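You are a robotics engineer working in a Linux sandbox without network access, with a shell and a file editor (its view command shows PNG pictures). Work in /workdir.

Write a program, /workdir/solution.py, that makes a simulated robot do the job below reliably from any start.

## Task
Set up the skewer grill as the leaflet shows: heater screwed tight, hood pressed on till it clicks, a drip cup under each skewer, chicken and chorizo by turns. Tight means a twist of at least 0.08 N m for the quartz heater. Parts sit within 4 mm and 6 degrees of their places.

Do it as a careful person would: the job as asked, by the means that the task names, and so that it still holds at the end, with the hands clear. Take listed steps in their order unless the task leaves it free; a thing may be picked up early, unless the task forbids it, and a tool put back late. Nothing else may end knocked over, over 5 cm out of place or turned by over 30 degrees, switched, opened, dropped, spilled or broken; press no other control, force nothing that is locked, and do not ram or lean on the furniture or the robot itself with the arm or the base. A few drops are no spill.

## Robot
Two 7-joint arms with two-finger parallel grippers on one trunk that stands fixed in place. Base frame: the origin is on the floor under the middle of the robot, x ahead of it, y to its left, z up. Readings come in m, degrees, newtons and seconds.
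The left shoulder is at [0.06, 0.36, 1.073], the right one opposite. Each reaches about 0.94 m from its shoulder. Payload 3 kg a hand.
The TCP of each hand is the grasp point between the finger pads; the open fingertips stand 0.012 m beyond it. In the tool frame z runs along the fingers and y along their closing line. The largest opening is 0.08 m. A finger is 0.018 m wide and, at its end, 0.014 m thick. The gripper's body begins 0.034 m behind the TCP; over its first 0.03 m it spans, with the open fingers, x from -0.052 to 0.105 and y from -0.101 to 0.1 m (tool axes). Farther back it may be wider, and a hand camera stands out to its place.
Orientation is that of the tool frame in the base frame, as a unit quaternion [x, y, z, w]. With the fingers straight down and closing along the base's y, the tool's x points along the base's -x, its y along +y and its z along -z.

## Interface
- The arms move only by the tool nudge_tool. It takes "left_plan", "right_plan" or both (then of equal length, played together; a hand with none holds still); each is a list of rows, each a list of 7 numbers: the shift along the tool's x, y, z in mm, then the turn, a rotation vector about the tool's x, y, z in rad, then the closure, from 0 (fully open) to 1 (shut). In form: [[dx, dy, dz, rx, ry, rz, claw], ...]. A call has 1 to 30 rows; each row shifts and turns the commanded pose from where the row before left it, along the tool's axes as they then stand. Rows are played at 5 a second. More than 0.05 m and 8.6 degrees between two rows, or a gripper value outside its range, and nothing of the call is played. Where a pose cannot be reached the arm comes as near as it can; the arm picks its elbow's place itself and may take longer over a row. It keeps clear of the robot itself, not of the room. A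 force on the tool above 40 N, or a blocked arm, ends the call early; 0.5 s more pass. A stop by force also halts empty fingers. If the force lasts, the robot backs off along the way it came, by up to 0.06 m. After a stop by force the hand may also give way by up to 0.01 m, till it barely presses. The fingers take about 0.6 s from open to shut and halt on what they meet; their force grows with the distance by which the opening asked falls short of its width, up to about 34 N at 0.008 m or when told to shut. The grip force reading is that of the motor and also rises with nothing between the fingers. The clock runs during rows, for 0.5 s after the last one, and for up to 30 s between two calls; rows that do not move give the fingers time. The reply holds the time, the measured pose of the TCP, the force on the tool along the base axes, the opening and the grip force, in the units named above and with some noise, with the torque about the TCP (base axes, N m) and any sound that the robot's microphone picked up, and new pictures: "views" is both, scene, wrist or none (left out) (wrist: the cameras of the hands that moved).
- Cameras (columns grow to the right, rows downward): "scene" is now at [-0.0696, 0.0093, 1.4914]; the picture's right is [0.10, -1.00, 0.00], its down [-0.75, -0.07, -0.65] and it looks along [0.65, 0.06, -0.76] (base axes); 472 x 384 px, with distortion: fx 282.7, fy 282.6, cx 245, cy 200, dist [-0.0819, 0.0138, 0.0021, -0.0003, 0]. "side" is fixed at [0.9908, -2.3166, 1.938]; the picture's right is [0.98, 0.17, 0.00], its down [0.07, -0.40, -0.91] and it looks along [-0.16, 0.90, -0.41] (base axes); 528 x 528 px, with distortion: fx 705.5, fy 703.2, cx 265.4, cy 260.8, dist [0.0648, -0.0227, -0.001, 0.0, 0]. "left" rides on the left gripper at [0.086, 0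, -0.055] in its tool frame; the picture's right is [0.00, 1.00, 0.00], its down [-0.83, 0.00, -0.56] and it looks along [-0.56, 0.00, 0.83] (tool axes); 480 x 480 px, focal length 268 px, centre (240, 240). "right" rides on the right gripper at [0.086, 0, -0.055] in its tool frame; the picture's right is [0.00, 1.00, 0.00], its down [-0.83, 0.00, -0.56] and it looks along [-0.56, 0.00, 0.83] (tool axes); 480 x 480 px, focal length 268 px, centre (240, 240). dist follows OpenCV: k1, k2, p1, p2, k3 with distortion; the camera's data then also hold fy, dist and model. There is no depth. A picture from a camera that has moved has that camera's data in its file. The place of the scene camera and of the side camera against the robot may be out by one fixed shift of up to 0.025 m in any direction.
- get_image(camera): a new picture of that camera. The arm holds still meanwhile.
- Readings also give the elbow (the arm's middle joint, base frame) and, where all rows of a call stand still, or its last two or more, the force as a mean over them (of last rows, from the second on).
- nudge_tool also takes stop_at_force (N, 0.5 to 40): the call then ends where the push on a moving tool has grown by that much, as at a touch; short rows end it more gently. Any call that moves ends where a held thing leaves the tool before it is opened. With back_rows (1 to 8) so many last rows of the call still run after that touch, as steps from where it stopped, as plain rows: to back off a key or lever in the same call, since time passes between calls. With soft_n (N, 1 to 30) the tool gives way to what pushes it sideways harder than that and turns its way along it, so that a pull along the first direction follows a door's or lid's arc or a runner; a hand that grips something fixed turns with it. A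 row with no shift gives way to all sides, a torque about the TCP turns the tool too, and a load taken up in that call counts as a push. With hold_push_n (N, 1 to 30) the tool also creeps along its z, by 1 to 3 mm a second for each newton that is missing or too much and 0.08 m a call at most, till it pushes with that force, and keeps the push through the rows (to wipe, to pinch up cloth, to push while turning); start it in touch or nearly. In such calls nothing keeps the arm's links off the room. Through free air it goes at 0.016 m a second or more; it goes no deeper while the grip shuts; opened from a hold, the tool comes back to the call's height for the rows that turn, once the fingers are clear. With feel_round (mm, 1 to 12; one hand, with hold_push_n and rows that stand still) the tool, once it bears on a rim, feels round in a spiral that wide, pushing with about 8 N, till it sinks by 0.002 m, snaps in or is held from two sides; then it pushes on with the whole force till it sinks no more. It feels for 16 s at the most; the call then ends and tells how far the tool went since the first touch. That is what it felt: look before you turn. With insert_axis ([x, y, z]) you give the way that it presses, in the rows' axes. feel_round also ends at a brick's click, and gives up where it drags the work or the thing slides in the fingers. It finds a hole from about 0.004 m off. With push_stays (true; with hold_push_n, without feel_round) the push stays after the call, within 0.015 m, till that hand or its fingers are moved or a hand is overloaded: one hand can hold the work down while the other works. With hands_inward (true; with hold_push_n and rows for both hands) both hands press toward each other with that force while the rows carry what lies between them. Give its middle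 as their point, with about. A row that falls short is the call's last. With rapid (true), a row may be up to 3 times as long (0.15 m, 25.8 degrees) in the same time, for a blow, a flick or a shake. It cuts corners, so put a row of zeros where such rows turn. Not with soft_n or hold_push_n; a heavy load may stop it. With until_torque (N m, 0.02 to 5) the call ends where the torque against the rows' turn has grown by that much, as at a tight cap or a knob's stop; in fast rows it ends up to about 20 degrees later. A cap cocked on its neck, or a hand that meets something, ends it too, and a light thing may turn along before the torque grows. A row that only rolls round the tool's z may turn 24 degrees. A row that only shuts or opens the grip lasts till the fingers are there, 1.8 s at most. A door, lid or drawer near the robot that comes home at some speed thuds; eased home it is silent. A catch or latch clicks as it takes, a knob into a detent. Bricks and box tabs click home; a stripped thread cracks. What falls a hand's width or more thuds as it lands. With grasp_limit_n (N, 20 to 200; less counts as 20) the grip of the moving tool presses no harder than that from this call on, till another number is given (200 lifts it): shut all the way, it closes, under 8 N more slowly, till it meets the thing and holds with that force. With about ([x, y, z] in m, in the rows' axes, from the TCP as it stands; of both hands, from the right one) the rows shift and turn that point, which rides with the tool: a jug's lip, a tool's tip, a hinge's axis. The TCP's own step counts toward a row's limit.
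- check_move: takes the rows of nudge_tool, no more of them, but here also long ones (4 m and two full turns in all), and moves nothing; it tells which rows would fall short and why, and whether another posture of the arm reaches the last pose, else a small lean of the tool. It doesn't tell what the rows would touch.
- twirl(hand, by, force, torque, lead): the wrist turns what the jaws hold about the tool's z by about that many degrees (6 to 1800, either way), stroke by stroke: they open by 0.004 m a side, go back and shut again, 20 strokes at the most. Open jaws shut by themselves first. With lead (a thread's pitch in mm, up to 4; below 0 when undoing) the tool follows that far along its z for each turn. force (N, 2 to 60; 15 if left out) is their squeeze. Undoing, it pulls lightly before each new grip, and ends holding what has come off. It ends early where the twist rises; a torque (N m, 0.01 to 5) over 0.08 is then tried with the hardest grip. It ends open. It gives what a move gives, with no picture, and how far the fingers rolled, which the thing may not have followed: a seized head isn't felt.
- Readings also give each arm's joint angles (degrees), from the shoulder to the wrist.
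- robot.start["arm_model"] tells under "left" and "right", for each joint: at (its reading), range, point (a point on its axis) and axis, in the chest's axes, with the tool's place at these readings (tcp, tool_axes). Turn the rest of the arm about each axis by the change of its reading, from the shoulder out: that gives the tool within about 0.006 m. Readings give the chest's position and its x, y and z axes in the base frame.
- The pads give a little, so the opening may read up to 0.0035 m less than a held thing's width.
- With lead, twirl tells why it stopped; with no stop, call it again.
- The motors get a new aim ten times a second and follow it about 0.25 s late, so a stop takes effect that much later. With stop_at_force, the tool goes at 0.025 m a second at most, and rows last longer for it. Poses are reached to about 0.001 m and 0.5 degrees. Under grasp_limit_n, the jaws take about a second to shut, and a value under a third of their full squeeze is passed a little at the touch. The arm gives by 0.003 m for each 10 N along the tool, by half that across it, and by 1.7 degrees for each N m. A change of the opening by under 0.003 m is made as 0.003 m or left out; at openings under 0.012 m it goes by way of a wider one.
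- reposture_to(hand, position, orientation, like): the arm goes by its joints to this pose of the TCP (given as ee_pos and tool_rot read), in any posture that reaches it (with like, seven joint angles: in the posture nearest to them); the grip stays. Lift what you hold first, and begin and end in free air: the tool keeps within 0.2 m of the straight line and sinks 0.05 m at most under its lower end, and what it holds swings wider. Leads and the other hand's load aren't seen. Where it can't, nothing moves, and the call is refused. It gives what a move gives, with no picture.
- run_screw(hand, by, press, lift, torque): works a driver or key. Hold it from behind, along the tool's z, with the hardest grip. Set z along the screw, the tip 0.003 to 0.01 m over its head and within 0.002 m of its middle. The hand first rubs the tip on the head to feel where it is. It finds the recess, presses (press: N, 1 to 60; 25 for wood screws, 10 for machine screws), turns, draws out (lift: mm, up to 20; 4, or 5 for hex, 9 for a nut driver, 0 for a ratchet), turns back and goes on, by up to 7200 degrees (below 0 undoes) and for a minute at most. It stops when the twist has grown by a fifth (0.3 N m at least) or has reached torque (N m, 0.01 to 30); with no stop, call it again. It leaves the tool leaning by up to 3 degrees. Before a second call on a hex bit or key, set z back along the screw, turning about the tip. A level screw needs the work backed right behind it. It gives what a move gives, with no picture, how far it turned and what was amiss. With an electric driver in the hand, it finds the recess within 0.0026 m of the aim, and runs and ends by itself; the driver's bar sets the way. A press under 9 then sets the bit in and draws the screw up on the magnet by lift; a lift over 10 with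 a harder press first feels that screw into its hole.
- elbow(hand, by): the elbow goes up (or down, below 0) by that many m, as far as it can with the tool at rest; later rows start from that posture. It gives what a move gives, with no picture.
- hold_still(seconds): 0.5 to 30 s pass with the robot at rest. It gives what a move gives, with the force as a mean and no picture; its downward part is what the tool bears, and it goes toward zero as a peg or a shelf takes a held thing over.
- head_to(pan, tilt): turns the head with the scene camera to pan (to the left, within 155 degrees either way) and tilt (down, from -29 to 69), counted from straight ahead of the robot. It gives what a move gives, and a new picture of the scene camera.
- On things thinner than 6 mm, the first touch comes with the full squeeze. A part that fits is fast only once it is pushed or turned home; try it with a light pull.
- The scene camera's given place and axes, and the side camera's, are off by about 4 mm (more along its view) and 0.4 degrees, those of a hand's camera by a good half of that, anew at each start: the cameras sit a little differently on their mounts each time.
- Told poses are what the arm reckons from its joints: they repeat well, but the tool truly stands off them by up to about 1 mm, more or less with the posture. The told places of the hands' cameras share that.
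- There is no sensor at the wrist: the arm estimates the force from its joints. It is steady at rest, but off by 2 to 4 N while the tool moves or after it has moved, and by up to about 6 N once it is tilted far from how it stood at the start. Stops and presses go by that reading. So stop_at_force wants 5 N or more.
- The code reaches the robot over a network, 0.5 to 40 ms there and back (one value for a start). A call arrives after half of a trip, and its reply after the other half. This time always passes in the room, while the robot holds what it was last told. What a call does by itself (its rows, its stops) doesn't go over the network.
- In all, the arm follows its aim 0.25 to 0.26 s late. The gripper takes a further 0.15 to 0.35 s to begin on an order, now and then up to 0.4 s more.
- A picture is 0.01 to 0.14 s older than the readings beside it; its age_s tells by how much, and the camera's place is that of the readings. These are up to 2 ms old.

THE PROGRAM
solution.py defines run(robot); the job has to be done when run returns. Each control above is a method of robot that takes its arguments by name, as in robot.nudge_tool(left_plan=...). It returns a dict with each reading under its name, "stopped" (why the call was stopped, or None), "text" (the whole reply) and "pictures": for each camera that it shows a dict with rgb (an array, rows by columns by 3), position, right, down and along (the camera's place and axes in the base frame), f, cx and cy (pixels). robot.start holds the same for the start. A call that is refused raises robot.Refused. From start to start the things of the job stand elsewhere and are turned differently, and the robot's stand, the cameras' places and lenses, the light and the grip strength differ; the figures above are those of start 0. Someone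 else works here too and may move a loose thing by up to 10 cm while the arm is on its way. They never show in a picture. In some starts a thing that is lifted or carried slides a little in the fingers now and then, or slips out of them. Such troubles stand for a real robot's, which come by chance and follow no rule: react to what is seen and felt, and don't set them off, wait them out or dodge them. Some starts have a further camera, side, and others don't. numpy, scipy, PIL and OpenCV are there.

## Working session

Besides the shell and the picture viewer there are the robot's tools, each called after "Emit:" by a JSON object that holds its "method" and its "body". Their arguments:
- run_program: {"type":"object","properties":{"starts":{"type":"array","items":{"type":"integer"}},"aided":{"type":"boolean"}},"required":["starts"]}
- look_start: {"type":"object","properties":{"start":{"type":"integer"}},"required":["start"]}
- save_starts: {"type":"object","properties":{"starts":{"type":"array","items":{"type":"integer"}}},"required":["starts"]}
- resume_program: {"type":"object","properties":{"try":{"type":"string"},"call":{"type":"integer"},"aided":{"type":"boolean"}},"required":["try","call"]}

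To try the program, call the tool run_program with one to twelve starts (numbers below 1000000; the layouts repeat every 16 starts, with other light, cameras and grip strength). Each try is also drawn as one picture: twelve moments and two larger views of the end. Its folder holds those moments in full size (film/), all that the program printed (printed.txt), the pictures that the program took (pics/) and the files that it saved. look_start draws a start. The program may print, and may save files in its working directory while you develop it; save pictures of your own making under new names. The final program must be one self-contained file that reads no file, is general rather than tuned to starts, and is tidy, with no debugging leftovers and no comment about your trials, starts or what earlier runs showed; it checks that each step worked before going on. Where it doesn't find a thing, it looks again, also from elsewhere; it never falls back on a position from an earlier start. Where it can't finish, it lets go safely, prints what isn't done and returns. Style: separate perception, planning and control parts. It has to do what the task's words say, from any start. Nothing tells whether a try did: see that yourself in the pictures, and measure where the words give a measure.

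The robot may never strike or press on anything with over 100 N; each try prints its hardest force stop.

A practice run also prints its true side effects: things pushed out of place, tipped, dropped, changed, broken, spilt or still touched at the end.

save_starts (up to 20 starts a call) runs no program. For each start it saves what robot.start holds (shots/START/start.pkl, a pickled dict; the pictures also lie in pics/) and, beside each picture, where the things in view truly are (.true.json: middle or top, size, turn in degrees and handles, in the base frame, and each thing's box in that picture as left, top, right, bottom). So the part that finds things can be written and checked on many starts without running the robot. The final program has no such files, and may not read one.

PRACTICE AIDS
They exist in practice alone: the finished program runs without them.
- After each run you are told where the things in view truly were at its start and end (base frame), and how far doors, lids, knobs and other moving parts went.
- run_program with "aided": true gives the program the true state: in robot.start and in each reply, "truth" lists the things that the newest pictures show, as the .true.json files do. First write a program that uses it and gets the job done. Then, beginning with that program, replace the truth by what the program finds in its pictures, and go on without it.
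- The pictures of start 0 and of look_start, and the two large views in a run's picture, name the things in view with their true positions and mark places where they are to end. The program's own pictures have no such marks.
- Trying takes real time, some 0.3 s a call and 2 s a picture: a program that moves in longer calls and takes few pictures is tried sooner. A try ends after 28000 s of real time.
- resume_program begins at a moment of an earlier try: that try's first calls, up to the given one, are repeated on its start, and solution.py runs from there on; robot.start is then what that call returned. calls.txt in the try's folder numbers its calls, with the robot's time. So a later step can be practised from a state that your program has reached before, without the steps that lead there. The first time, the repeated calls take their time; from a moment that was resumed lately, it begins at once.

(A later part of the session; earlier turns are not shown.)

```bash
cd /workdir && ls -la && wc -l src/* && cat src/a_model.py
```

```text
total 132
drwxr-xr-x  9 agent agent  4096 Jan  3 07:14 .
drwxr-xr-x 22 root  root   4096 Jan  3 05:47 ..
-rw-r--r--  1 agent agent   775 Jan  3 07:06 cal.py
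-rw-r--r--  1 agent agent  1523 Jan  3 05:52 cam0.py
-rw-r--r--  1 agent agent   584 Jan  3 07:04 crop.py
-rw-r--r--  1 agent agent  2319 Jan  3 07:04 dev.py
-rw-r--r--  1 agent agent  4069 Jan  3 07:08 dims.py
-rw-r--r--  1 agent agent   319 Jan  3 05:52 kin0.py
-rw-r--r--  1 agent agent  2983 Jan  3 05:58 lib0.py
-rw-r--r--  1 agent agent   854 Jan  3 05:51 mont.py
-rw-r--r--  1 agent agent  5377 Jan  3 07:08 mounts.pkl
drwxr-xr-x  3 agent agent  4096 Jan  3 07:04 old
drwxr-xr-x  2 agent agent  4096 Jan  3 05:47 pics
drwxr-xr-x 25 agent agent  4096 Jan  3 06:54 runs
drwxr-xr-x 18 agent agent  4096 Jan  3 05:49 shots
-rw-r--r--  1 agent agent 30686 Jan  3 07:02 solution.py
drwxr-xr-x  2 agent agent  4096 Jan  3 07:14 src
drwxr-xr-x  3 agent agent  4096 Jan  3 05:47 start0
-rw-r--r--  1 agent agent   738 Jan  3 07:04 t.py
-rw-r--r--  1 agent agent  1259 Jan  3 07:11 t2.py
-rw-r--r--  1 agent agent  1679 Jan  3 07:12 t3.py
-rw-r--r--  1 agent agent   954 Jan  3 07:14 t4.py
-rw-r--r--  1 agent agent  1775 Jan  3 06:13 tplan.py
-rw-r--r--  1 agent agent   859 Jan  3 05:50 tr.py
drwxr-xr-x  2 agent agent  4096 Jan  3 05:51 v
  239 src/a_model.py
  132 src/b_find.py
  304 src/b_see.py
  303 src/c_plan.py
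   93 src/d_ctl.py
  111 src/stub.py
 1182 total
"""Sets up the skewer grill: heater, guard, hood, six drip cups, chicken, chorizo.

Parts of this file: geometry and part models, perception, planning, control, and the job.
Lengths are in metres and angles in degrees unless a name or a comment says otherwise.
"""
from dataclasses import dataclass, field, replace
from functools import cached_property, lru_cache
from itertools import product
from operator import itemgetter

import cv2
import numpy as np
from scipy import ndimage
from scipy.spatial.transform import Rotation

# ======================================================================================
# Geometry and part models
# ======================================================================================

MM = 0.001
UP = np.array([0.0, 0.0, 1.0])
FINGERS_DOWN = np.diag([-1.0, 1.0, -1.0])
SIDES = {"left": 1.0, "right": -1.0}
SHOULDER = {side: np.array([0.06, 0.36 * sign, 1.073]) for side, sign in SIDES.items()}
CAMERA_PLACE = np.array([0.086, 0.0, -0.055])
CAMERA_ALONG = np.array([-0.5625, 0.0, 0.8268])


def norm(v):
    return np.linalg.norm(v, axis=-1)


def unit(v):
    return v / np.maximum(norm(v), 1e-12)[..., None]


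def heading(azimuth):
    return np.array([np.cos(np.radians(azimuth)), np.sin(np.radians(azimuth)), 0.0])


def azimuth_of(v):
    return np.degrees(np.arctan2(v[1], v[0]))


def wrap(angle, middle=0.0, period=360.0):
    return (angle - middle + period / 2) % period - period / 2 + middle


def angle_between(a, b):
    return np.degrees(np.arctan2(norm(np.cross(a, b)), a @ b))


def turn(axis, angle):
    return Rotation.from_rotvec(np.radians(angle) * np.asarray(axis, float)).as_matrix()


def align(a, b):
    """The shortest rotation that takes the direction a to b."""
    axis = np.cross(a, b)
    return turn(unit(axis) if norm(axis) > 1e-9 else [1, 0, 0], angle_between(a, b))


def tool_axes(azimuth, tilt):
    """Fingers down, camera looking toward the azimuth, fingertips swung that way by the tilt."""
    return turn(UP, azimuth) @ turn([0, 1, 0], -tilt) @ FINGERS_DOWN


@dataclass(frozen=True, eq=False)
class Pose:
    """A place p and the axes R (columns) of a frame."""
    p: np.ndarray
    R: np.ndarray = field(default_factory=lambda: np.eye(3))

    @property
    def z(self):
        return self.R[:, 2]

    def __matmul__(self, other):
        return Pose(self.p + self.R @ other.p, self.R @ other.R)

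    def inverse(self):
        return Pose(-self.p @ self.R, self.R.T)

    def outward(self, points):
        return points @ self.R.T + self.p

    def inward(self, points):
        return (points - self.p) @ self.R

    def shifted(self, shift):
        return Pose(self.p + shift, self.R)

    def raised(self, height):
        return self.shifted(height * UP)

    def backed(self, distance):
        return self.shifted(-distance * self.z)


@dataclass(frozen=True, eq=False)
class Lathe:
    """A solid of revolution of one colour. Its section has corners (radius, height), anticlockwise, in mm."""
    paint: str              # none for a piece of no fixed form, which only hides what lies behind it
    corners: tuple
    at: tuple = (0, 0)
    rounded: bool = False   # its corners stand for a smooth curve and show no rims
    slack: float = 0.0      # by how much a real piece may differ from it


def ring(paint, *corners, at=(0, 0)):
    return Lathe(paint, corners, at)


def solid(paint, *corners):
    return Lathe(paint, ((0, corners[0][1]), *corners, (0, corners[-1][1])))


def lump(paint, *corners, slack=0.0):
    return replace(solid(paint, *corners), rounded=True, slack=slack)


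@dataclass(frozen=True, eq=False)
class Kind:
    """A kind of part, round about its z axis, with its origin at its foot. Sizes in mm."""
    name: str
    hull: tuple              # cylinders (x, y, radius, bottom, top) that enclose it
    shape: tuple = ()        # the lathes that it is seen to be made of
    marks: tuple = ()        # points (paint, x, y, z) that show this paint from all sides
    rests: tuple = ()        # leans at which it comes to rest when it has fallen over
    grip_height: float = 0   # where on its axis it is taken
    grip_width: float = 0
    tilts: tuple = ()        # tilts of the tool against its axis, the favourite first
    seat: float = 0          # height of its foot over the foot of the base when it is put on
    entry: float = 0         # length of the straight way down to that seat

    @property
    def length(self):
        return max(top for *_, top in self.hull)


def skewer(name, paint, slack, piece):
    food = [lump(paint, *((radius, middle + height) for radius, height in piece), slack=slack)
            for middle in (50.8, 73.6, 96.4, 119.2)]
    slices = [solid("", (15, middle - 2), (15, middle + 2)) for middle in (61.8, 84.6, 107.4)]
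    return Kind(name, hull=((0, 0, 2, 0, 38), (0, 0, 17, 38, 130), (0, 0, 7, 130, 172)),
                shape=(solid("steel", (0.4, 0), (1.7, 8), (2, 138.4)), *food, *slices,
                       lump("black", (3.6, 138.4), (6.5, 142.4), (6.7, 170.1), (5.5, 171.5))),
                marks=((paint, 0, 0, 119), ("black", 0, 0, 156), (paint, 0, 0, 51)), rests=(86, 90, 94),
                grip_height=157, grip_width=14, tilts=(15, 20, 10, 25, 5, 30, 35, 40, 45, 50, 55), seat=48, entry=38)


PLATE_TOP, SPINDLE_TOP, SPINDLE_RING = 44.0, 78.0, 76.0
SPINDLES = [SPINDLE_RING * heading(60 * i) for i in range(6)]

BASE = Kind("base",
            hull=((0, 0, 114, 0, PLATE_TOP), (0, 0, 20, PLATE_TOP, 57),
                  *((x, y, 7, PLATE_TOP, SPINDLE_TOP) for x, y, _ in SPINDLES)),
            shape=(lump("red", (109.3, 4), (113.8, 11), (112.5, 34), (111.7, 38), (108, 39.2)),
                   solid("plain", (106.8, 39.3), (107.2, 44)),
                   ring("white", (14.5, 44), (19.8, 44), (20.2, 56), (15.7, 56)),
                   *(ring("steel", (2.5, 44), (7.3, 44), (7.4, 76), (4.8, 78), (2.5, 72), at=(x, y))
                     for x, y, _ in SPINDLES)),
            marks=tuple(("plain", 1.2 * x, 1.2 * y, PLATE_TOP) for x, y, _ in SPINDLES))
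HEATER = Kind("heater", hull=((0, 0, 14, 0, 128),),
              shape=(solid("yellow", (13.1, 0.9), (13.6, 11.8)), solid("white", (14, 11.8), (14.1, 29.4), (10.4, 33)),
                     solid("steel", (10.5, 33), (10.5, 103.8)), solid("white", (10.5, 103.8), (14, 106.8), (14, 126), (12.2, 128))),
              marks=(("white", 0, 0, 20), ("white", 0, 0, 117), ("plain", 0, 0, 68)), rests=(90,),
              grip_height=117, grip_width=28, tilts=(30, 35, 40, 45, 20, 50, 55, 10), seat=54, entry=10)
GUARD = Kind("guard", hull=((0, 0, 23.5, 0, 140), (0, 0, 28, 0, 3)),
             shape=(ring("dusky", (21.8, 0), (28, 0), (28, 1), (23.1, 1.5), (23.1, 140), (21.8, 140)),),
             marks=(("dusky", 0, 0, 70), ("dusky", 0, 0, 10), ("dusky", 0, 0, 130)), rests=(92,),
             grip_height=128, grip_width=46.5, tilts=(35, 40, 45, 50, 55, 25, 15), seat=44, entry=140)
HOOD = Kind("hood", hull=((0, 0, 27, 0, 14), (0, 0, 11, 14, 40)),
            shape=(solid("steel", (27, 0), (27.1, 11), (7.4, 19.8)),
                   lump("black", (7, 19.8), (10.6, 25.2), (10.6, 37.9), (9, 39.8))),
            marks=(("black", 0, 0, 31), ("plain", 0, 0, 14)), rests=(121, 180),
            grip_height=35, grip_width=21, tilts=(20, 15, 25, 10, 30, 35, 0), seat=176, entry=18)
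CUP = Kind("cup", hull=((0, 0, 26.5, 0, 16),),
           shape=(ring("steel", (9, 0), (25.2, 0), (26.5, 16), (24, 16), (23, 2.8), (12.4, 2.6), (12.6, 11), (8, 11)),),
           marks=tuple(("plain", *17 * heading(angle)[:2], 13) for angle in (0, 90, 180, 270)), rests=(180, 86),
           grip_height=17.5, grip_width=52, tilts=(15, 20, 10, 25, 30, 35, 5, -10, -15, -20, -25, -30, -35),
           seat=44, entry=41)
CHICKEN = skewer("chicken", "yellow", 1.2, ((5, -8), (10.3, -5.5), (12.7, -1.8), (12.7, 1.8), (10.3, 5.5), (5, 8)))
CHORIZO = skewer("chorizo", "red", 0.5, ((12, -8.6), (13.1, -4), (13.1, 5), (12.2, 8.6)))
RACK_SOCKET = Kind("rack socket", ((0, 0, 8, 0, 45), (0, 0, 45, 0, 12)))
UNKNOWN = Kind("unknown thing", ((0, 0, 12, 0, 280),))
RACK_FLOOR = 14.0   # height of the tip of a skewer that stands in the rack


@dataclass(eq=False)
class Thing:
    kind: Kind
    pose: Pose

    def point(self, height):
        """The point of its axis at this height (mm) over its foot."""
        return self.pose.p + height * MM * self.pose.z

    @property
    def middle(self):
        return self.point(max(c[4] for c in self.kind.hull) / 2)

    @property
    def lean(self):
        return angle_between(self.pose.z, UP)


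@dataclass(frozen=True)
class Slot:
    """A place on the grill: in its middle, or on one of the six spindles."""
    kind: Kind
    spindle: int = -1

    def __str__(self):
        return self.kind.name + (f" on spindle {self.spindle + 1}" if self.spindle >= 0 else "")


class World:
    """What is believed about the table."""

    def __init__(self):
        self.base = None
        self.loose = []      # parts that are not on the grill yet
        self.fixtures = []   # the rack and the leaflet
        self.bare = []       # spots where the bare table top was seen
        self.filled = set()  # slots that hold their parts

    @property
    def table(self):
        return self.base.pose.p[2]

    def seat(self, slot):
        """The part of a slot as it stands once it is put on."""
        place = SPINDLES[slot.spindle] if slot.spindle >= 0 else np.zeros(3)
        return Thing(slot.kind, Pose(self.base.pose.outward((place + slot.kind.seat * UP) * MM)))

    def things(self, without=None):
        everything = [self.base, *self.loose, *self.fixtures, *map(self.seat, self.filled)]
        return [thing for thing in everything if thing is not without]
```

```bash
cd /workdir && cat src/b_see.py
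```

```text
# ======================================================================================
# Perception: the edges that a shape must show are matched with the edges in the pictures
# ======================================================================================

FAINT_EDGE = 0.035   # change of log colour per pixel at which an edge counts half
EDGE_VARIANCE = 2.5  # of one edge point in square pixels, allowing for errors that neighbours share


def ramp(values, zero, one):
    return np.clip((values - zero) / (one - zero), 0, 1).astype(np.float32)


def spread_out(counts):
    """For groups of these sizes: the group of each member, and its place in it from 0 to 1."""
    group = np.repeat(np.arange(len(counts)), counts)
    return group, (np.arange(len(group)) - (np.cumsum(counts) - counts)[group] + 0.5) / counts[group]


class Surface:
    """The conical bands that some lathes consist of. Points and eyes are in the frame of the part."""

    def __init__(self, lathes):
        corners = [np.array(lathe.corners, float) * MM for lathe in lathes]
        self.start = np.vstack(corners)
        self.run = np.vstack([np.roll(c, -1, axis=0) - c for c in corners])
        self.normal = unit(self.run)[:, ::-1] * [1, -1]
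        self.normal_before = unit(np.vstack([c - np.roll(c, 1, axis=0) for c in corners]))[:, ::-1] * [1, -1]
        owners = [lathe for lathe in lathes for _ in lathe.corners]
        self.at = np.array([lathe.at for lathe in owners]) * MM
        self.slack = np.array([lathe.slack for lathe in owners]) * MM
        self.paint = np.array([lathe.paint for lathe in owners])
        self.sharp = np.array([not lathe.rounded for lathe in owners])

    def points(self, band, share, angle):
        radius, height = (self.start[band] + share[:, None] * self.run[band]).T
        return np.c_[self.at[band] + radius[:, None] * np.c_[np.cos(angle), np.sin(angle)], height]

    def hides(self, points, eye):
        """Which of the points have this surface between them and the eye."""
        rays = eye - points
        rise = np.where(np.abs(rays[:, 2:]) < 1e-5, 1e-5, rays[:, 2:])
        first, more = (self.start[:, 1] - points[:, 2:]) / rise, self.run[:, 1] / rise
        x, y = (points[:, [i]] - self.at[:, i] + first * rays[:, [i]] for i in (0, 1))
        dx, dy = more * rays[:, [0]], more * rays[:, [1]]
        a = dx ** 2 + dy ** 2 - self.run[:, 0] ** 2 + 1e-18
        b = x * dx + y * dy - self.start[:, 0] * self.run[:, 0]
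        square = b ** 2 - a * (x ** 2 + y ** 2 - self.start[:, 0] ** 2)
        hidden = np.zeros(square.shape, bool)
        for sign in (-1, 1):
            share = (sign * np.sqrt(np.abs(square)) - b) / a
            way = first + share * more
            hidden |= (square > 0) & (np.abs(share - 0.5) <= 0.5) & (way < 1) & (way > 0.7 * MM / norm(rays)[:, None])
        return hidden.any(axis=1)

    def edges(self, eye, spacing):
        """Points, tangents and slack along the rims and outlines that are seen from the eye."""
        aside = eye[:2] - self.at
        reach, bearing = np.maximum(norm(aside), 1e-6), np.arctan2(aside[:, 1], aside[:, 0])

        radius = self.start[:, 0]
        band, share = spread_out(np.minimum(2 * np.pi * radius / spacing, 150).astype(int) * (self.paint != ""))
        to_eye = np.c_[reach[band] * np.cos(2 * np.pi * share), np.full(len(band), eye[2])] - self.start[band]
        faces = [np.sum(normal[band] * to_eye, axis=1) > 0 for normal in (self.normal, self.normal_before)]
        seen = np.where(self.sharp[band], faces[0] | faces[1], faces[0] ^ faces[1])
        angle = (bearing[band] + 2 * np.pi * share)[seen]
        bands = [band[seen]]
        points = [self.points(band[seen], 0 * angle, angle)]
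        tangents = [np.c_[-np.sin(angle), np.cos(angle), 0 * angle]]

        outward = np.maximum(self.normal[:, 0], 1e-9)
        cosine = (radius - self.normal[:, 1] * (eye[2] - self.start[:, 1]) / outward) / reach
        length = norm(self.run) * reach / np.hypot(reach, eye[2] - self.start[:, 1])
        grazed = (np.abs(cosine) < 1) & (outward > 0.01) & (self.paint != "")
        band, share = spread_out(np.round(length / spacing).astype(int) * grazed)
        for sign in (-1, 1):
            angle = bearing[band] + sign * np.arccos(cosine[band])
            bands.append(band)
            points.append(self.points(band, share, angle))
            tangents.append(unit(self.points(band, share + 0.01, angle) - points[-1]))

        points, tangents = np.vstack(points), np.vstack(tangents)
        seen = ~self.hides(points, eye)
        return points[seen], tangents[seen], self.slack[np.concatenate(bands)][seen]

    def patches(self, eye, spacing):
        """Points on the faces that look toward the eye, with their paints."""
        area = 2 * np.pi * (self.start[:, 0] + self.run[:, 0] / 2) * norm(self.run)
        band, share = spread_out(np.minimum(area / spacing ** 2, 80).round().astype(int) * (self.paint != ""))
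        angle = 2.39996 * np.arange(len(band))
        points = self.points(band, share, angle)
        normals = self.normal[band][:, [0, 0, 1]] * np.c_[np.cos(angle), np.sin(angle), np.ones(len(band))]
        seen = np.flatnonzero(np.sum(normals * unit(eye - points), axis=1) > 0.25)
        seen = seen[~self.hides(points[seen], eye)]
        return points[seen], self.paint[band[seen]]


@lru_cache(maxsize=None)
def surface_of(kind):
    return Surface(kind.shape)


@lru_cache(maxsize=None)
def hull_of(kind):
    return Surface([ring("", (0, bottom), (radius, bottom), (radius, top), (0, top), at=(x, y))
                    for x, y, radius, bottom, top in kind.hull])


class View:
    """A picture of a hand camera, with maps of its edges and colours."""

    def __init__(self, picture, tool, opening, mount):
        axes = np.array([picture["right"], picture["down"], picture["along"]], float).T
        self.pose = Pose(np.array(picture["position"], float), Rotation.from_matrix(axes).as_matrix()) @ mount
        self.focal, self.centre = picture["f"], np.array([picture["cx"], picture["cy"]]) - 0.5
        self.tool = tool
        self.rgb = cv2.GaussianBlur(np.asarray(picture["rgb"], np.float32), (0, 0), 0.7)
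        self.open = self.beside_hand(opening)
        shade = np.log(self.rgb + 15)
        self.slopes = [cv2.Scharr(shade, -1, *order, scale=1 / 32) for order in ((1, 0), (0, 1))]

    def beside_hand(self, opening):
        """1 where the picture shows the room, 0 where it shows the gripper."""
        half = opening / 2 / MM
        finger = (((0, 10), (14, 10), (0, -5), (15, -5)), ((10, -6), (15, -3), (19, -34), (38, -26), (40, -36)))
        blocks = [[(x, side * (half + y), z) for x in (-9, 9) for y, z in block] for block in finger for side in (-1, 1)]
        blocks.append(list(product((-16, 16), (-102, 102), (-37, -50))))
        mask = np.ones(self.rgb.shape[:2], np.uint8)
        for block in blocks:
            corners = self.project(self.tool.outward(np.array(block) * MM))
            cv2.fillConvexPoly(mask, cv2.convexHull(corners.round().astype(np.int32)), 0)
        return cv2.erode(mask, np.ones((7, 7)), borderValue=0)

    @cached_property
    def paints(self):
        """For each paint, how well each pixel fits it. The green table top sets the standard."""
        red, green, blue = np.log(self.rgb + 3).transpose(2, 0, 1)
        greenish = (green - red > 0.1) & (green - blue > 0.05)
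        tint, light = (np.median(m[greenish]) if greenish.any() else usual
                       for m, usual in ((green - red, 0.22), (green, 4.8)))
        plain = ramp(green - red, 0.7 * tint, 0.45 * tint)
        grey = ramp(red - blue, 0.6, 0.4)
        return {"plain": plain, "steel": np.maximum(plain * grey, 0.3),
                "white": plain * grey * ramp(red - light, -0.1, 0.15),
                "dusky": ramp(green - light, -0.1, -0.35) * ramp(red - green, 0.55, 0.35),
                "black": ramp(np.maximum(red, green) - light, -0.4, -0.7) * grey,
                "yellow": ramp(green - blue, 0.36, 0.48) * ramp(red - green, 0.0, 0.1),
                "red": ramp(red - green, 0.55, 0.7)}

    @cached_property
    def paints_near(self):
        return {paint: cv2.dilate(cv2.blur(fit, (3, 3)), np.ones((7, 7))) for paint, fit in self.paints.items()}

    @cached_property
    def grain(self):
        """The direction of the edges near each pixel, as a complex number of the doubled angle."""
        slope = self.slopes[0] + 1j * self.slopes[1]
        grain = np.sum(slope ** 2, axis=2) / (np.sum(np.abs(slope) ** 2, axis=2) + (1.5 * FAINT_EDGE) ** 2)
        return cv2.GaussianBlur(grain.real, (0, 0), 1.0) + 1j * cv2.GaussianBlur(grain.imag, (0, 0), 1.0)

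    def pixels(self, points):
        """Where points of the camera frame lie in the picture."""
        return points[..., :2] / np.maximum(points[..., 2:], 1e-4) * self.focal + self.centre

    def project(self, points):
        return self.pixels(self.pose.inward(points))

    @staticmethod
    def read(image, pixels):
        return image[np.clip(pixels[..., 1] + 0.5, 0, image.shape[0] - 1).astype(np.intp),
                     np.clip(pixels[..., 0] + 0.5, 0, image.shape[1] - 1).astype(np.intp)]

    def shows(self, points, others):
        """Which points are in the picture and not behind the gripper or one of the other things."""
        seen = self.read(self.open, self.project(points)) > 0
        for thing in others:
            local, eye = thing.pose.inward(points[seen]), thing.pose.inward(self.pose.p)
            seen[seen] = ~hull_of(thing.kind).hides(local + 3 * MM * unit(eye - local), eye)
        return seen

    def edges_along(self, pixels, normals, reach):
        """For each whole step along each normal: where the nearest edge is, and how clear it is."""
        steps = np.arange(-reach, reach + 1)
        places = (pixels[:, None] + steps[:, None] * normals[:, None]).astype(np.float32)
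        dx, dy = (cv2.remap(slope, places, None, cv2.INTER_LINEAR) for slope in self.slopes)
        nx, ny = normals.T.astype(np.float32)[:, :, None, None]
        across, along = norm(dx * nx + dy * ny), norm(dy * nx - dx * ny)
        clarity = (across ** 2 - 4 * along ** 2) / (across ** 2 + FAINT_EDGE ** 2) * self.read(self.open, places)
        before, after = np.roll(across, 1, axis=1), np.roll(across, -1, axis=1)
        peaks = (across > before) & (across >= after) & (clarity > 0.15)
        peaks[:, [0, -1]], clarity[:, [0, -1]] = True, 0
        exact = steps + np.clip((after - before) / np.maximum(4 * across - 2 * (before + after), 1e-6), -0.5, 0.5)
        nearest = tuple(ndimage.distance_transform_edt(~peaks, (1000, 1), return_distances=False, return_indices=True))
        return exact[nearest], clarity[nearest]


class EdgeProblem:
    """The edges near the outline of a part, and how that outline shifts with some parameters."""

    def __init__(self, views, kind, poses_for, at, spread, others):
        nudged = [poses_for(at + 0.01 * step) for step in np.eye(len(at))]
        outlines, shifts, leeway = [], [], []
        for i, (view, pose) in enumerate(zip(views, poses_for(at))):
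            eye = pose.inverse().p
            pixel_size = norm(eye - kind.length / 2 * MM * UP) / view.focal
            edges = surface_of(kind).edges(eye, 2.5 * pixel_size)
            seen = view.shows(view.pose.outward(pose.outward(edges[0])), others)
            points, tangents, slack = (values[seen] for values in edges)
            pixels = view.pixels(pose.outward(points))
            normals = unit(view.pixels(pose.outward(points + 1e-4 * tangents)) - pixels)[:, ::-1] * [1, -1]
            shifts.append([np.sum((view.pixels(poses[i].outward(points)) - pixels) * normals, axis=1) / 0.01
                           for poses in nudged])
            leeway.append(np.hypot(1, 1.5 * slack / pixel_size))
            outlines.append((view, pixels, normals))
        self.at, self.shifts, self.leeway = at, np.hstack(shifts), np.concatenate(leeway)
        self.count = len(self.leeway)
        if self.count:
            self.reach = int(min(5 + 3 * spread * norm(self.shifts.T).max(), 90))
            found = [view.edges_along(pixels, normals, self.reach) for view, pixels, normals in outlines if len(pixels)]
            self.places, self.clarity = (np.vstack(tables) for tables in zip(*found))

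    def agreement(self, guesses, blur):
        """For each guess and outline point: the gap to the nearest edge, and the weight of that edge."""
        shifts = (guesses - self.at) @ self.shifts
        cells = np.arange(self.count), np.clip(shifts + self.reach + 0.5, 0, 2 * self.reach).astype(np.intp)
        gaps = self.places[cells] - shifts
        return gaps, self.clarity[cells] * np.exp(-0.5 * (gaps / (blur * self.leeway)) ** 2) / self.leeway

    def best(self, guesses, blur, count):
        merit = self.agreement(guesses, blur)[1].sum(axis=1) - np.sum(guesses ** 2, axis=1)
        return guesses[np.argsort(-merit)[:count]]

    def improved(self, guesses, blur):
        gaps, weights = self.agreement(guesses, blur)
        pulls = weights[:, None, :] * self.shifts / (EDGE_VARIANCE * self.leeway ** 2)
        stiffness = pulls @ self.shifts.T + np.eye(len(self.at))
        return guesses + np.linalg.solve(stiffness, pulls @ gaps[:, :, None] - guesses[:, :, None])[:, :, 0]


def match(views, kind, poses_for, size, others=()):
    """The parameters at which a shape fits the views best, and the share of its edges that are then found.

    poses_for gives the pose of the part in each camera's frame for parameters of about -2 to 2.
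    """
    random = np.random.default_rng(0)
    best = np.zeros(size)
    for spread, tries in ((1.0, min(8 ** size, 2400)), (0.2, 100), (0.0, 0)):
        problem = EdgeProblem(views, kind, poses_for, best, spread, others)
        if problem.count < 25:
            return np.zeros(size), 0.0
        scatter = random.normal(size=(tries, size)) * random.uniform(0.3, 1.5, (tries, 1))
        guesses = np.vstack([best, best + spread * scatter])
        for blur, count in ((4, 120), (3, 120), (2, 60), (1.5, 30), (1, 15)) if tries else ():
            guesses = np.vstack([best, problem.improved(problem.best(guesses, blur, count), blur)])
        for count in (8, 8, 1, 1):
            guesses = problem.improved(problem.best(guesses, 0.8, count), 0.8)
        best = guesses[0]
    return best, problem.agreement(guesses, 1.0)[1].sum() / np.sum(1 / problem.leeway)


def slides(distance, *directions):
    return [np.r_[distance * np.asarray(direction, float), 0, 0, 0] for direction in directions]


def swings(angle, *axes):
    return [np.r_[0, 0, 0, np.radians(angle) * np.asarray(axis, float)] for axis in axes]


def twisted(pose, twist, pivot):
    rotation = Rotation.from_rotvec(twist[3:]).as_matrix()
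    return Pose(pivot + rotation @ (pose.p - pivot) + twist[:3], rotation @ pose.R)


def refine(views, thing, freedom, others=(), pivot=None):
    """A thing moved within its freedom to where the views show it, and the share of its edges found."""
    pivot = thing.pose.p if pivot is None else pivot
    cameras = [view.pose.inverse() for view in views]

    def poses_for(amounts):
        pose = twisted(thing.pose, amounts @ freedom, pivot)
        return [camera @ pose for camera in cameras]

    best, support = match(views, thing.kind, poses_for, len(freedom), others)
    return Thing(thing.kind, twisted(thing.pose, best @ freedom, pivot)), support


def mount_error(views, base, others=()):
    """How a hand camera sits off its told place, from views of the base from several sides."""
    axes = np.eye(3)
    base_freedom = slides(2 * MM, *axes) + swings(1, UP)
    mount_freedom = slides(2 * MM, *axes[:2]) + slides(4 * MM, axes[2]) + swings(0.25, *axes)

    def unpack(amounts):
        return (twisted(base.pose, amounts[:4] @ base_freedom, base.pose.p),
                twisted(Pose(np.zeros(3)), amounts[4:] @ mount_freedom, np.zeros(3)))

    def poses_for(amounts):
        pose, mount = unpack(amounts)
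        return [(view.pose @ mount).inverse() @ pose for view in views]

    best, support = match(views, BASE, poses_for, 10, others)
    pose, mount = unpack(best)
    return mount, Thing(BASE, pose), support
```

```bash
cd /workdir && cat src/b_find.py
```

```text
SURE = 0.42   # the certainty from which a thing counts as seen


def paint_fit(views, thing, others=()):
    """How well the views show the paints of a thing, from 0 to 1."""
    paints, fits = [], []
    for view in views:
        points, paint = surface_of(thing.kind).patches(thing.pose.inward(view.pose.p), 4 * MM)
        points = thing.pose.outward(points)
        seen = view.shows(points, others)
        paints += list(paint[seen])
        fits += [view.read(view.paints[name], pixel) for name, pixel in zip(paint[seen], view.project(points[seen]))]
    paints, fits = np.array(paints), np.array(fits)
    telling = set(paints) - {"steel"} or set(paints)
    return np.mean([fits[paints == name].mean() for name in telling]) if telling else 0.0


def locate(views, thing, freedom, others=(), pivot=None):
    """A thing moved to where the views show it, and how certain it is that it is there."""
    found, support = refine(views, thing, freedom, others, thing.middle if pivot is None else pivot)
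    return found, support * min(1.0, 0.4 + paint_fit(views, found, others))


def workspace_grid(step):
    """Places (x, y) ahead of the robot, a little farther than it can reach."""
    return np.stack(np.meshgrid(np.arange(0.4, 1.12, step), np.arange(-0.7, 0.7, step), indexing="ij"), axis=-1)


def shows_paint(views, paint, points):
    """Which points are seen at least twice, and mostly in this paint."""
    count, fit = 0, 0.0
    for view in views:
        pixels = view.project(points)
        seen = view.read(view.open, pixels)
        count, fit = count + seen, fit + seen * view.read(view.paints_near[paint], pixels)
    return (count >= min(2, len(views))) & (fit >= 0.6 * count)


def candidates(views, kind, places, floors, leans):
    """Feet and axes of the poses, resting on one of these heights, in which a kind shows its marks."""
    (first_paint, *first), *rest = kind.marks
    corners = surface_of(kind).start
    anchors_at = {}
    feet, axes = [np.zeros((0, 3))], [np.zeros((0, 3))]
    for floor, lean in product(floors, leans):
        sine, cosine = np.sin(np.radians(lean)), np.cos(np.radians(lean))
        count = 1 + int(sine * max(kind.length, 60) / 2)
        turns = np.array([turn(UP, 360 * i / count) @ turn([0, 1, 0], lean) for i in range(count)])
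        height = round(floor + np.max(corners @ [sine, -cosine]) + (turns[0] @ first)[2] * MM, 3)
        if height not in anchors_at:
            anchors = np.c_[places, np.full(len(places), height)]
            anchors_at[height] = anchors[shows_paint(views, first_paint, anchors)]
        foot = (anchors_at[height][:, None] - turns @ first * MM).reshape(-1, 3)
        which = np.arange(len(foot)) % count
        for paint, *point in rest:
            keep = shows_paint(views, paint, foot + (turns @ point)[which] * MM)
            foot, which = foot[keep], which[keep]
        feet.append(foot)
        axes.append(turns[which, :, 2])
    return np.vstack(feet), np.vstack(axes)


@lru_cache(maxsize=None)
def sketch(kind, slope, distance, detail):
    """Edges and patches of the round part of a kind, for an eye in its x-z plane."""
    surface = Surface([lathe for lathe in kind.shape if not any(lathe.at)])
    eye = kind.length / 2 * MM * UP + distance * np.array([np.cos(slope), 0, np.sin(slope)])
    spacing = (kind.length + 4 * max(radius for _, _, radius, *_ in kind.hull)) * MM / detail
    return (*surface.edges(eye, spacing)[:2], *surface.patches(eye, 1.5 * spacing))


def likeness(views, kind, feet, axes, detail):
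    """A quick measure of how much the views look like a kind in each of many poses."""
    sums, counts = np.zeros((2, len(feet))), np.zeros((2, len(feet)))
    for view in views:
        to_eye = view.pose.p - feet - kind.length / 2 * MM * axes
        slope = np.arcsin(np.clip(np.sum(unit(to_eye) * axes, axis=1), -1, 1))
        aside = unit(np.cross(axes, to_eye))
        frames = (np.stack([np.cross(aside, axes), aside, axes], axis=1) @ view.pose.R).astype(np.float32)
        origins = view.pose.inward(feet)[:, None].astype(np.float32)
        inside = view.read(view.open, view.project(view.pose.p - to_eye)) > 0
        aspects = np.round(slope / 0.15) + 1j * np.round(np.log(norm(to_eye)) / 0.3)
        for aspect in np.unique(aspects[inside]):
            edges, tangents, patches, paints = sketch(kind, 0.15 * aspect.real, np.exp(0.3 * aspect.imag), detail)
            members = np.flatnonzero(inside & (aspects == aspect))
            for group in np.array_split(members, 1 + len(members) // 4000):
                on_edges, ahead, on_patches = (view.pixels(points @ frames[group] + origins[group])
                                               for points in (edges, edges + MM * tangents, patches))
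                along = (unit(ahead - on_edges) @ [1, -1j]) ** 2
                fits = np.zeros(on_patches.shape[:2])
                for paint in set(paints):
                    fits[:, paints == paint] = view.read(view.paints[paint], on_patches[:, paints == paint])
                for row, pixels, values in ((0, on_edges, -(view.read(view.grain, on_edges) * along).real),
                                            (1, on_patches, fits)):
                    seen = view.read(view.open, pixels)
                    sums[row, group] += (seen * values).sum(axis=1) / max(seen.shape[1], 1)
                    counts[row, group] += seen.sum(axis=1) / max(seen.shape[1], 1)
    return [1.0, 0.3] @ (sums / (counts + 0.5))


def overlap(a, b):
    """Whether two things would stand in each other."""
    samples = np.array([a.point(a.kind.length * share) for share in (0.2, 0.35, 0.5, 0.65, 0.8)])
    x, y, z = b.pose.inward(samples).T / MM
    return any(np.any((np.hypot(x - cx, y - cy) < radius + 2) & (z > bottom) & (z < top))
               for cx, cy, radius, bottom, top in b.kind.hull)


def find(views, kind, count, places, floors, leans, freedom, known):
    """Up to so many things of a kind, other than the known things, the most certain first."""
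    feet, axes = candidates(views, kind, places, floors, leans)
    for detail, keep in ((14, 6000), (40, 1500)):
        order = np.argsort(-likeness(views, kind, feet, axes, detail))[:keep]
        feet, axes = feet[order], axes[order]
    tried = []
    while len(feet) and len(tried) < count + 4:
        guess = Thing(kind, Pose(feet[0], align(UP, axes[0])))
        apart = norm(feet - guess.pose.p) + norm(feet + kind.length * MM * axes - guess.point(kind.length)) > 0.035
        feet, axes = feet[apart], axes[apart]
        if not any(overlap(guess, other) for other in known):
            yaws = range(0, 60, 10) if kind is BASE else [0]
            starts = [Thing(kind, guess.pose @ Pose(np.zeros(3), turn(UP, yaw))) for yaw in yaws]
            tried.append(max((locate(views, start, freedom, known) for start in starts), key=itemgetter(1)))
    found = []
    for thing, certainty in sorted(tried, key=itemgetter(1), reverse=True):
        DEBUG.append((thing, certainty))
        if certainty >= SURE and not any(overlap(thing, other) for other in (*known, *found)):
            found.append(thing)
    return found[:count]
DEBUG=[]
```

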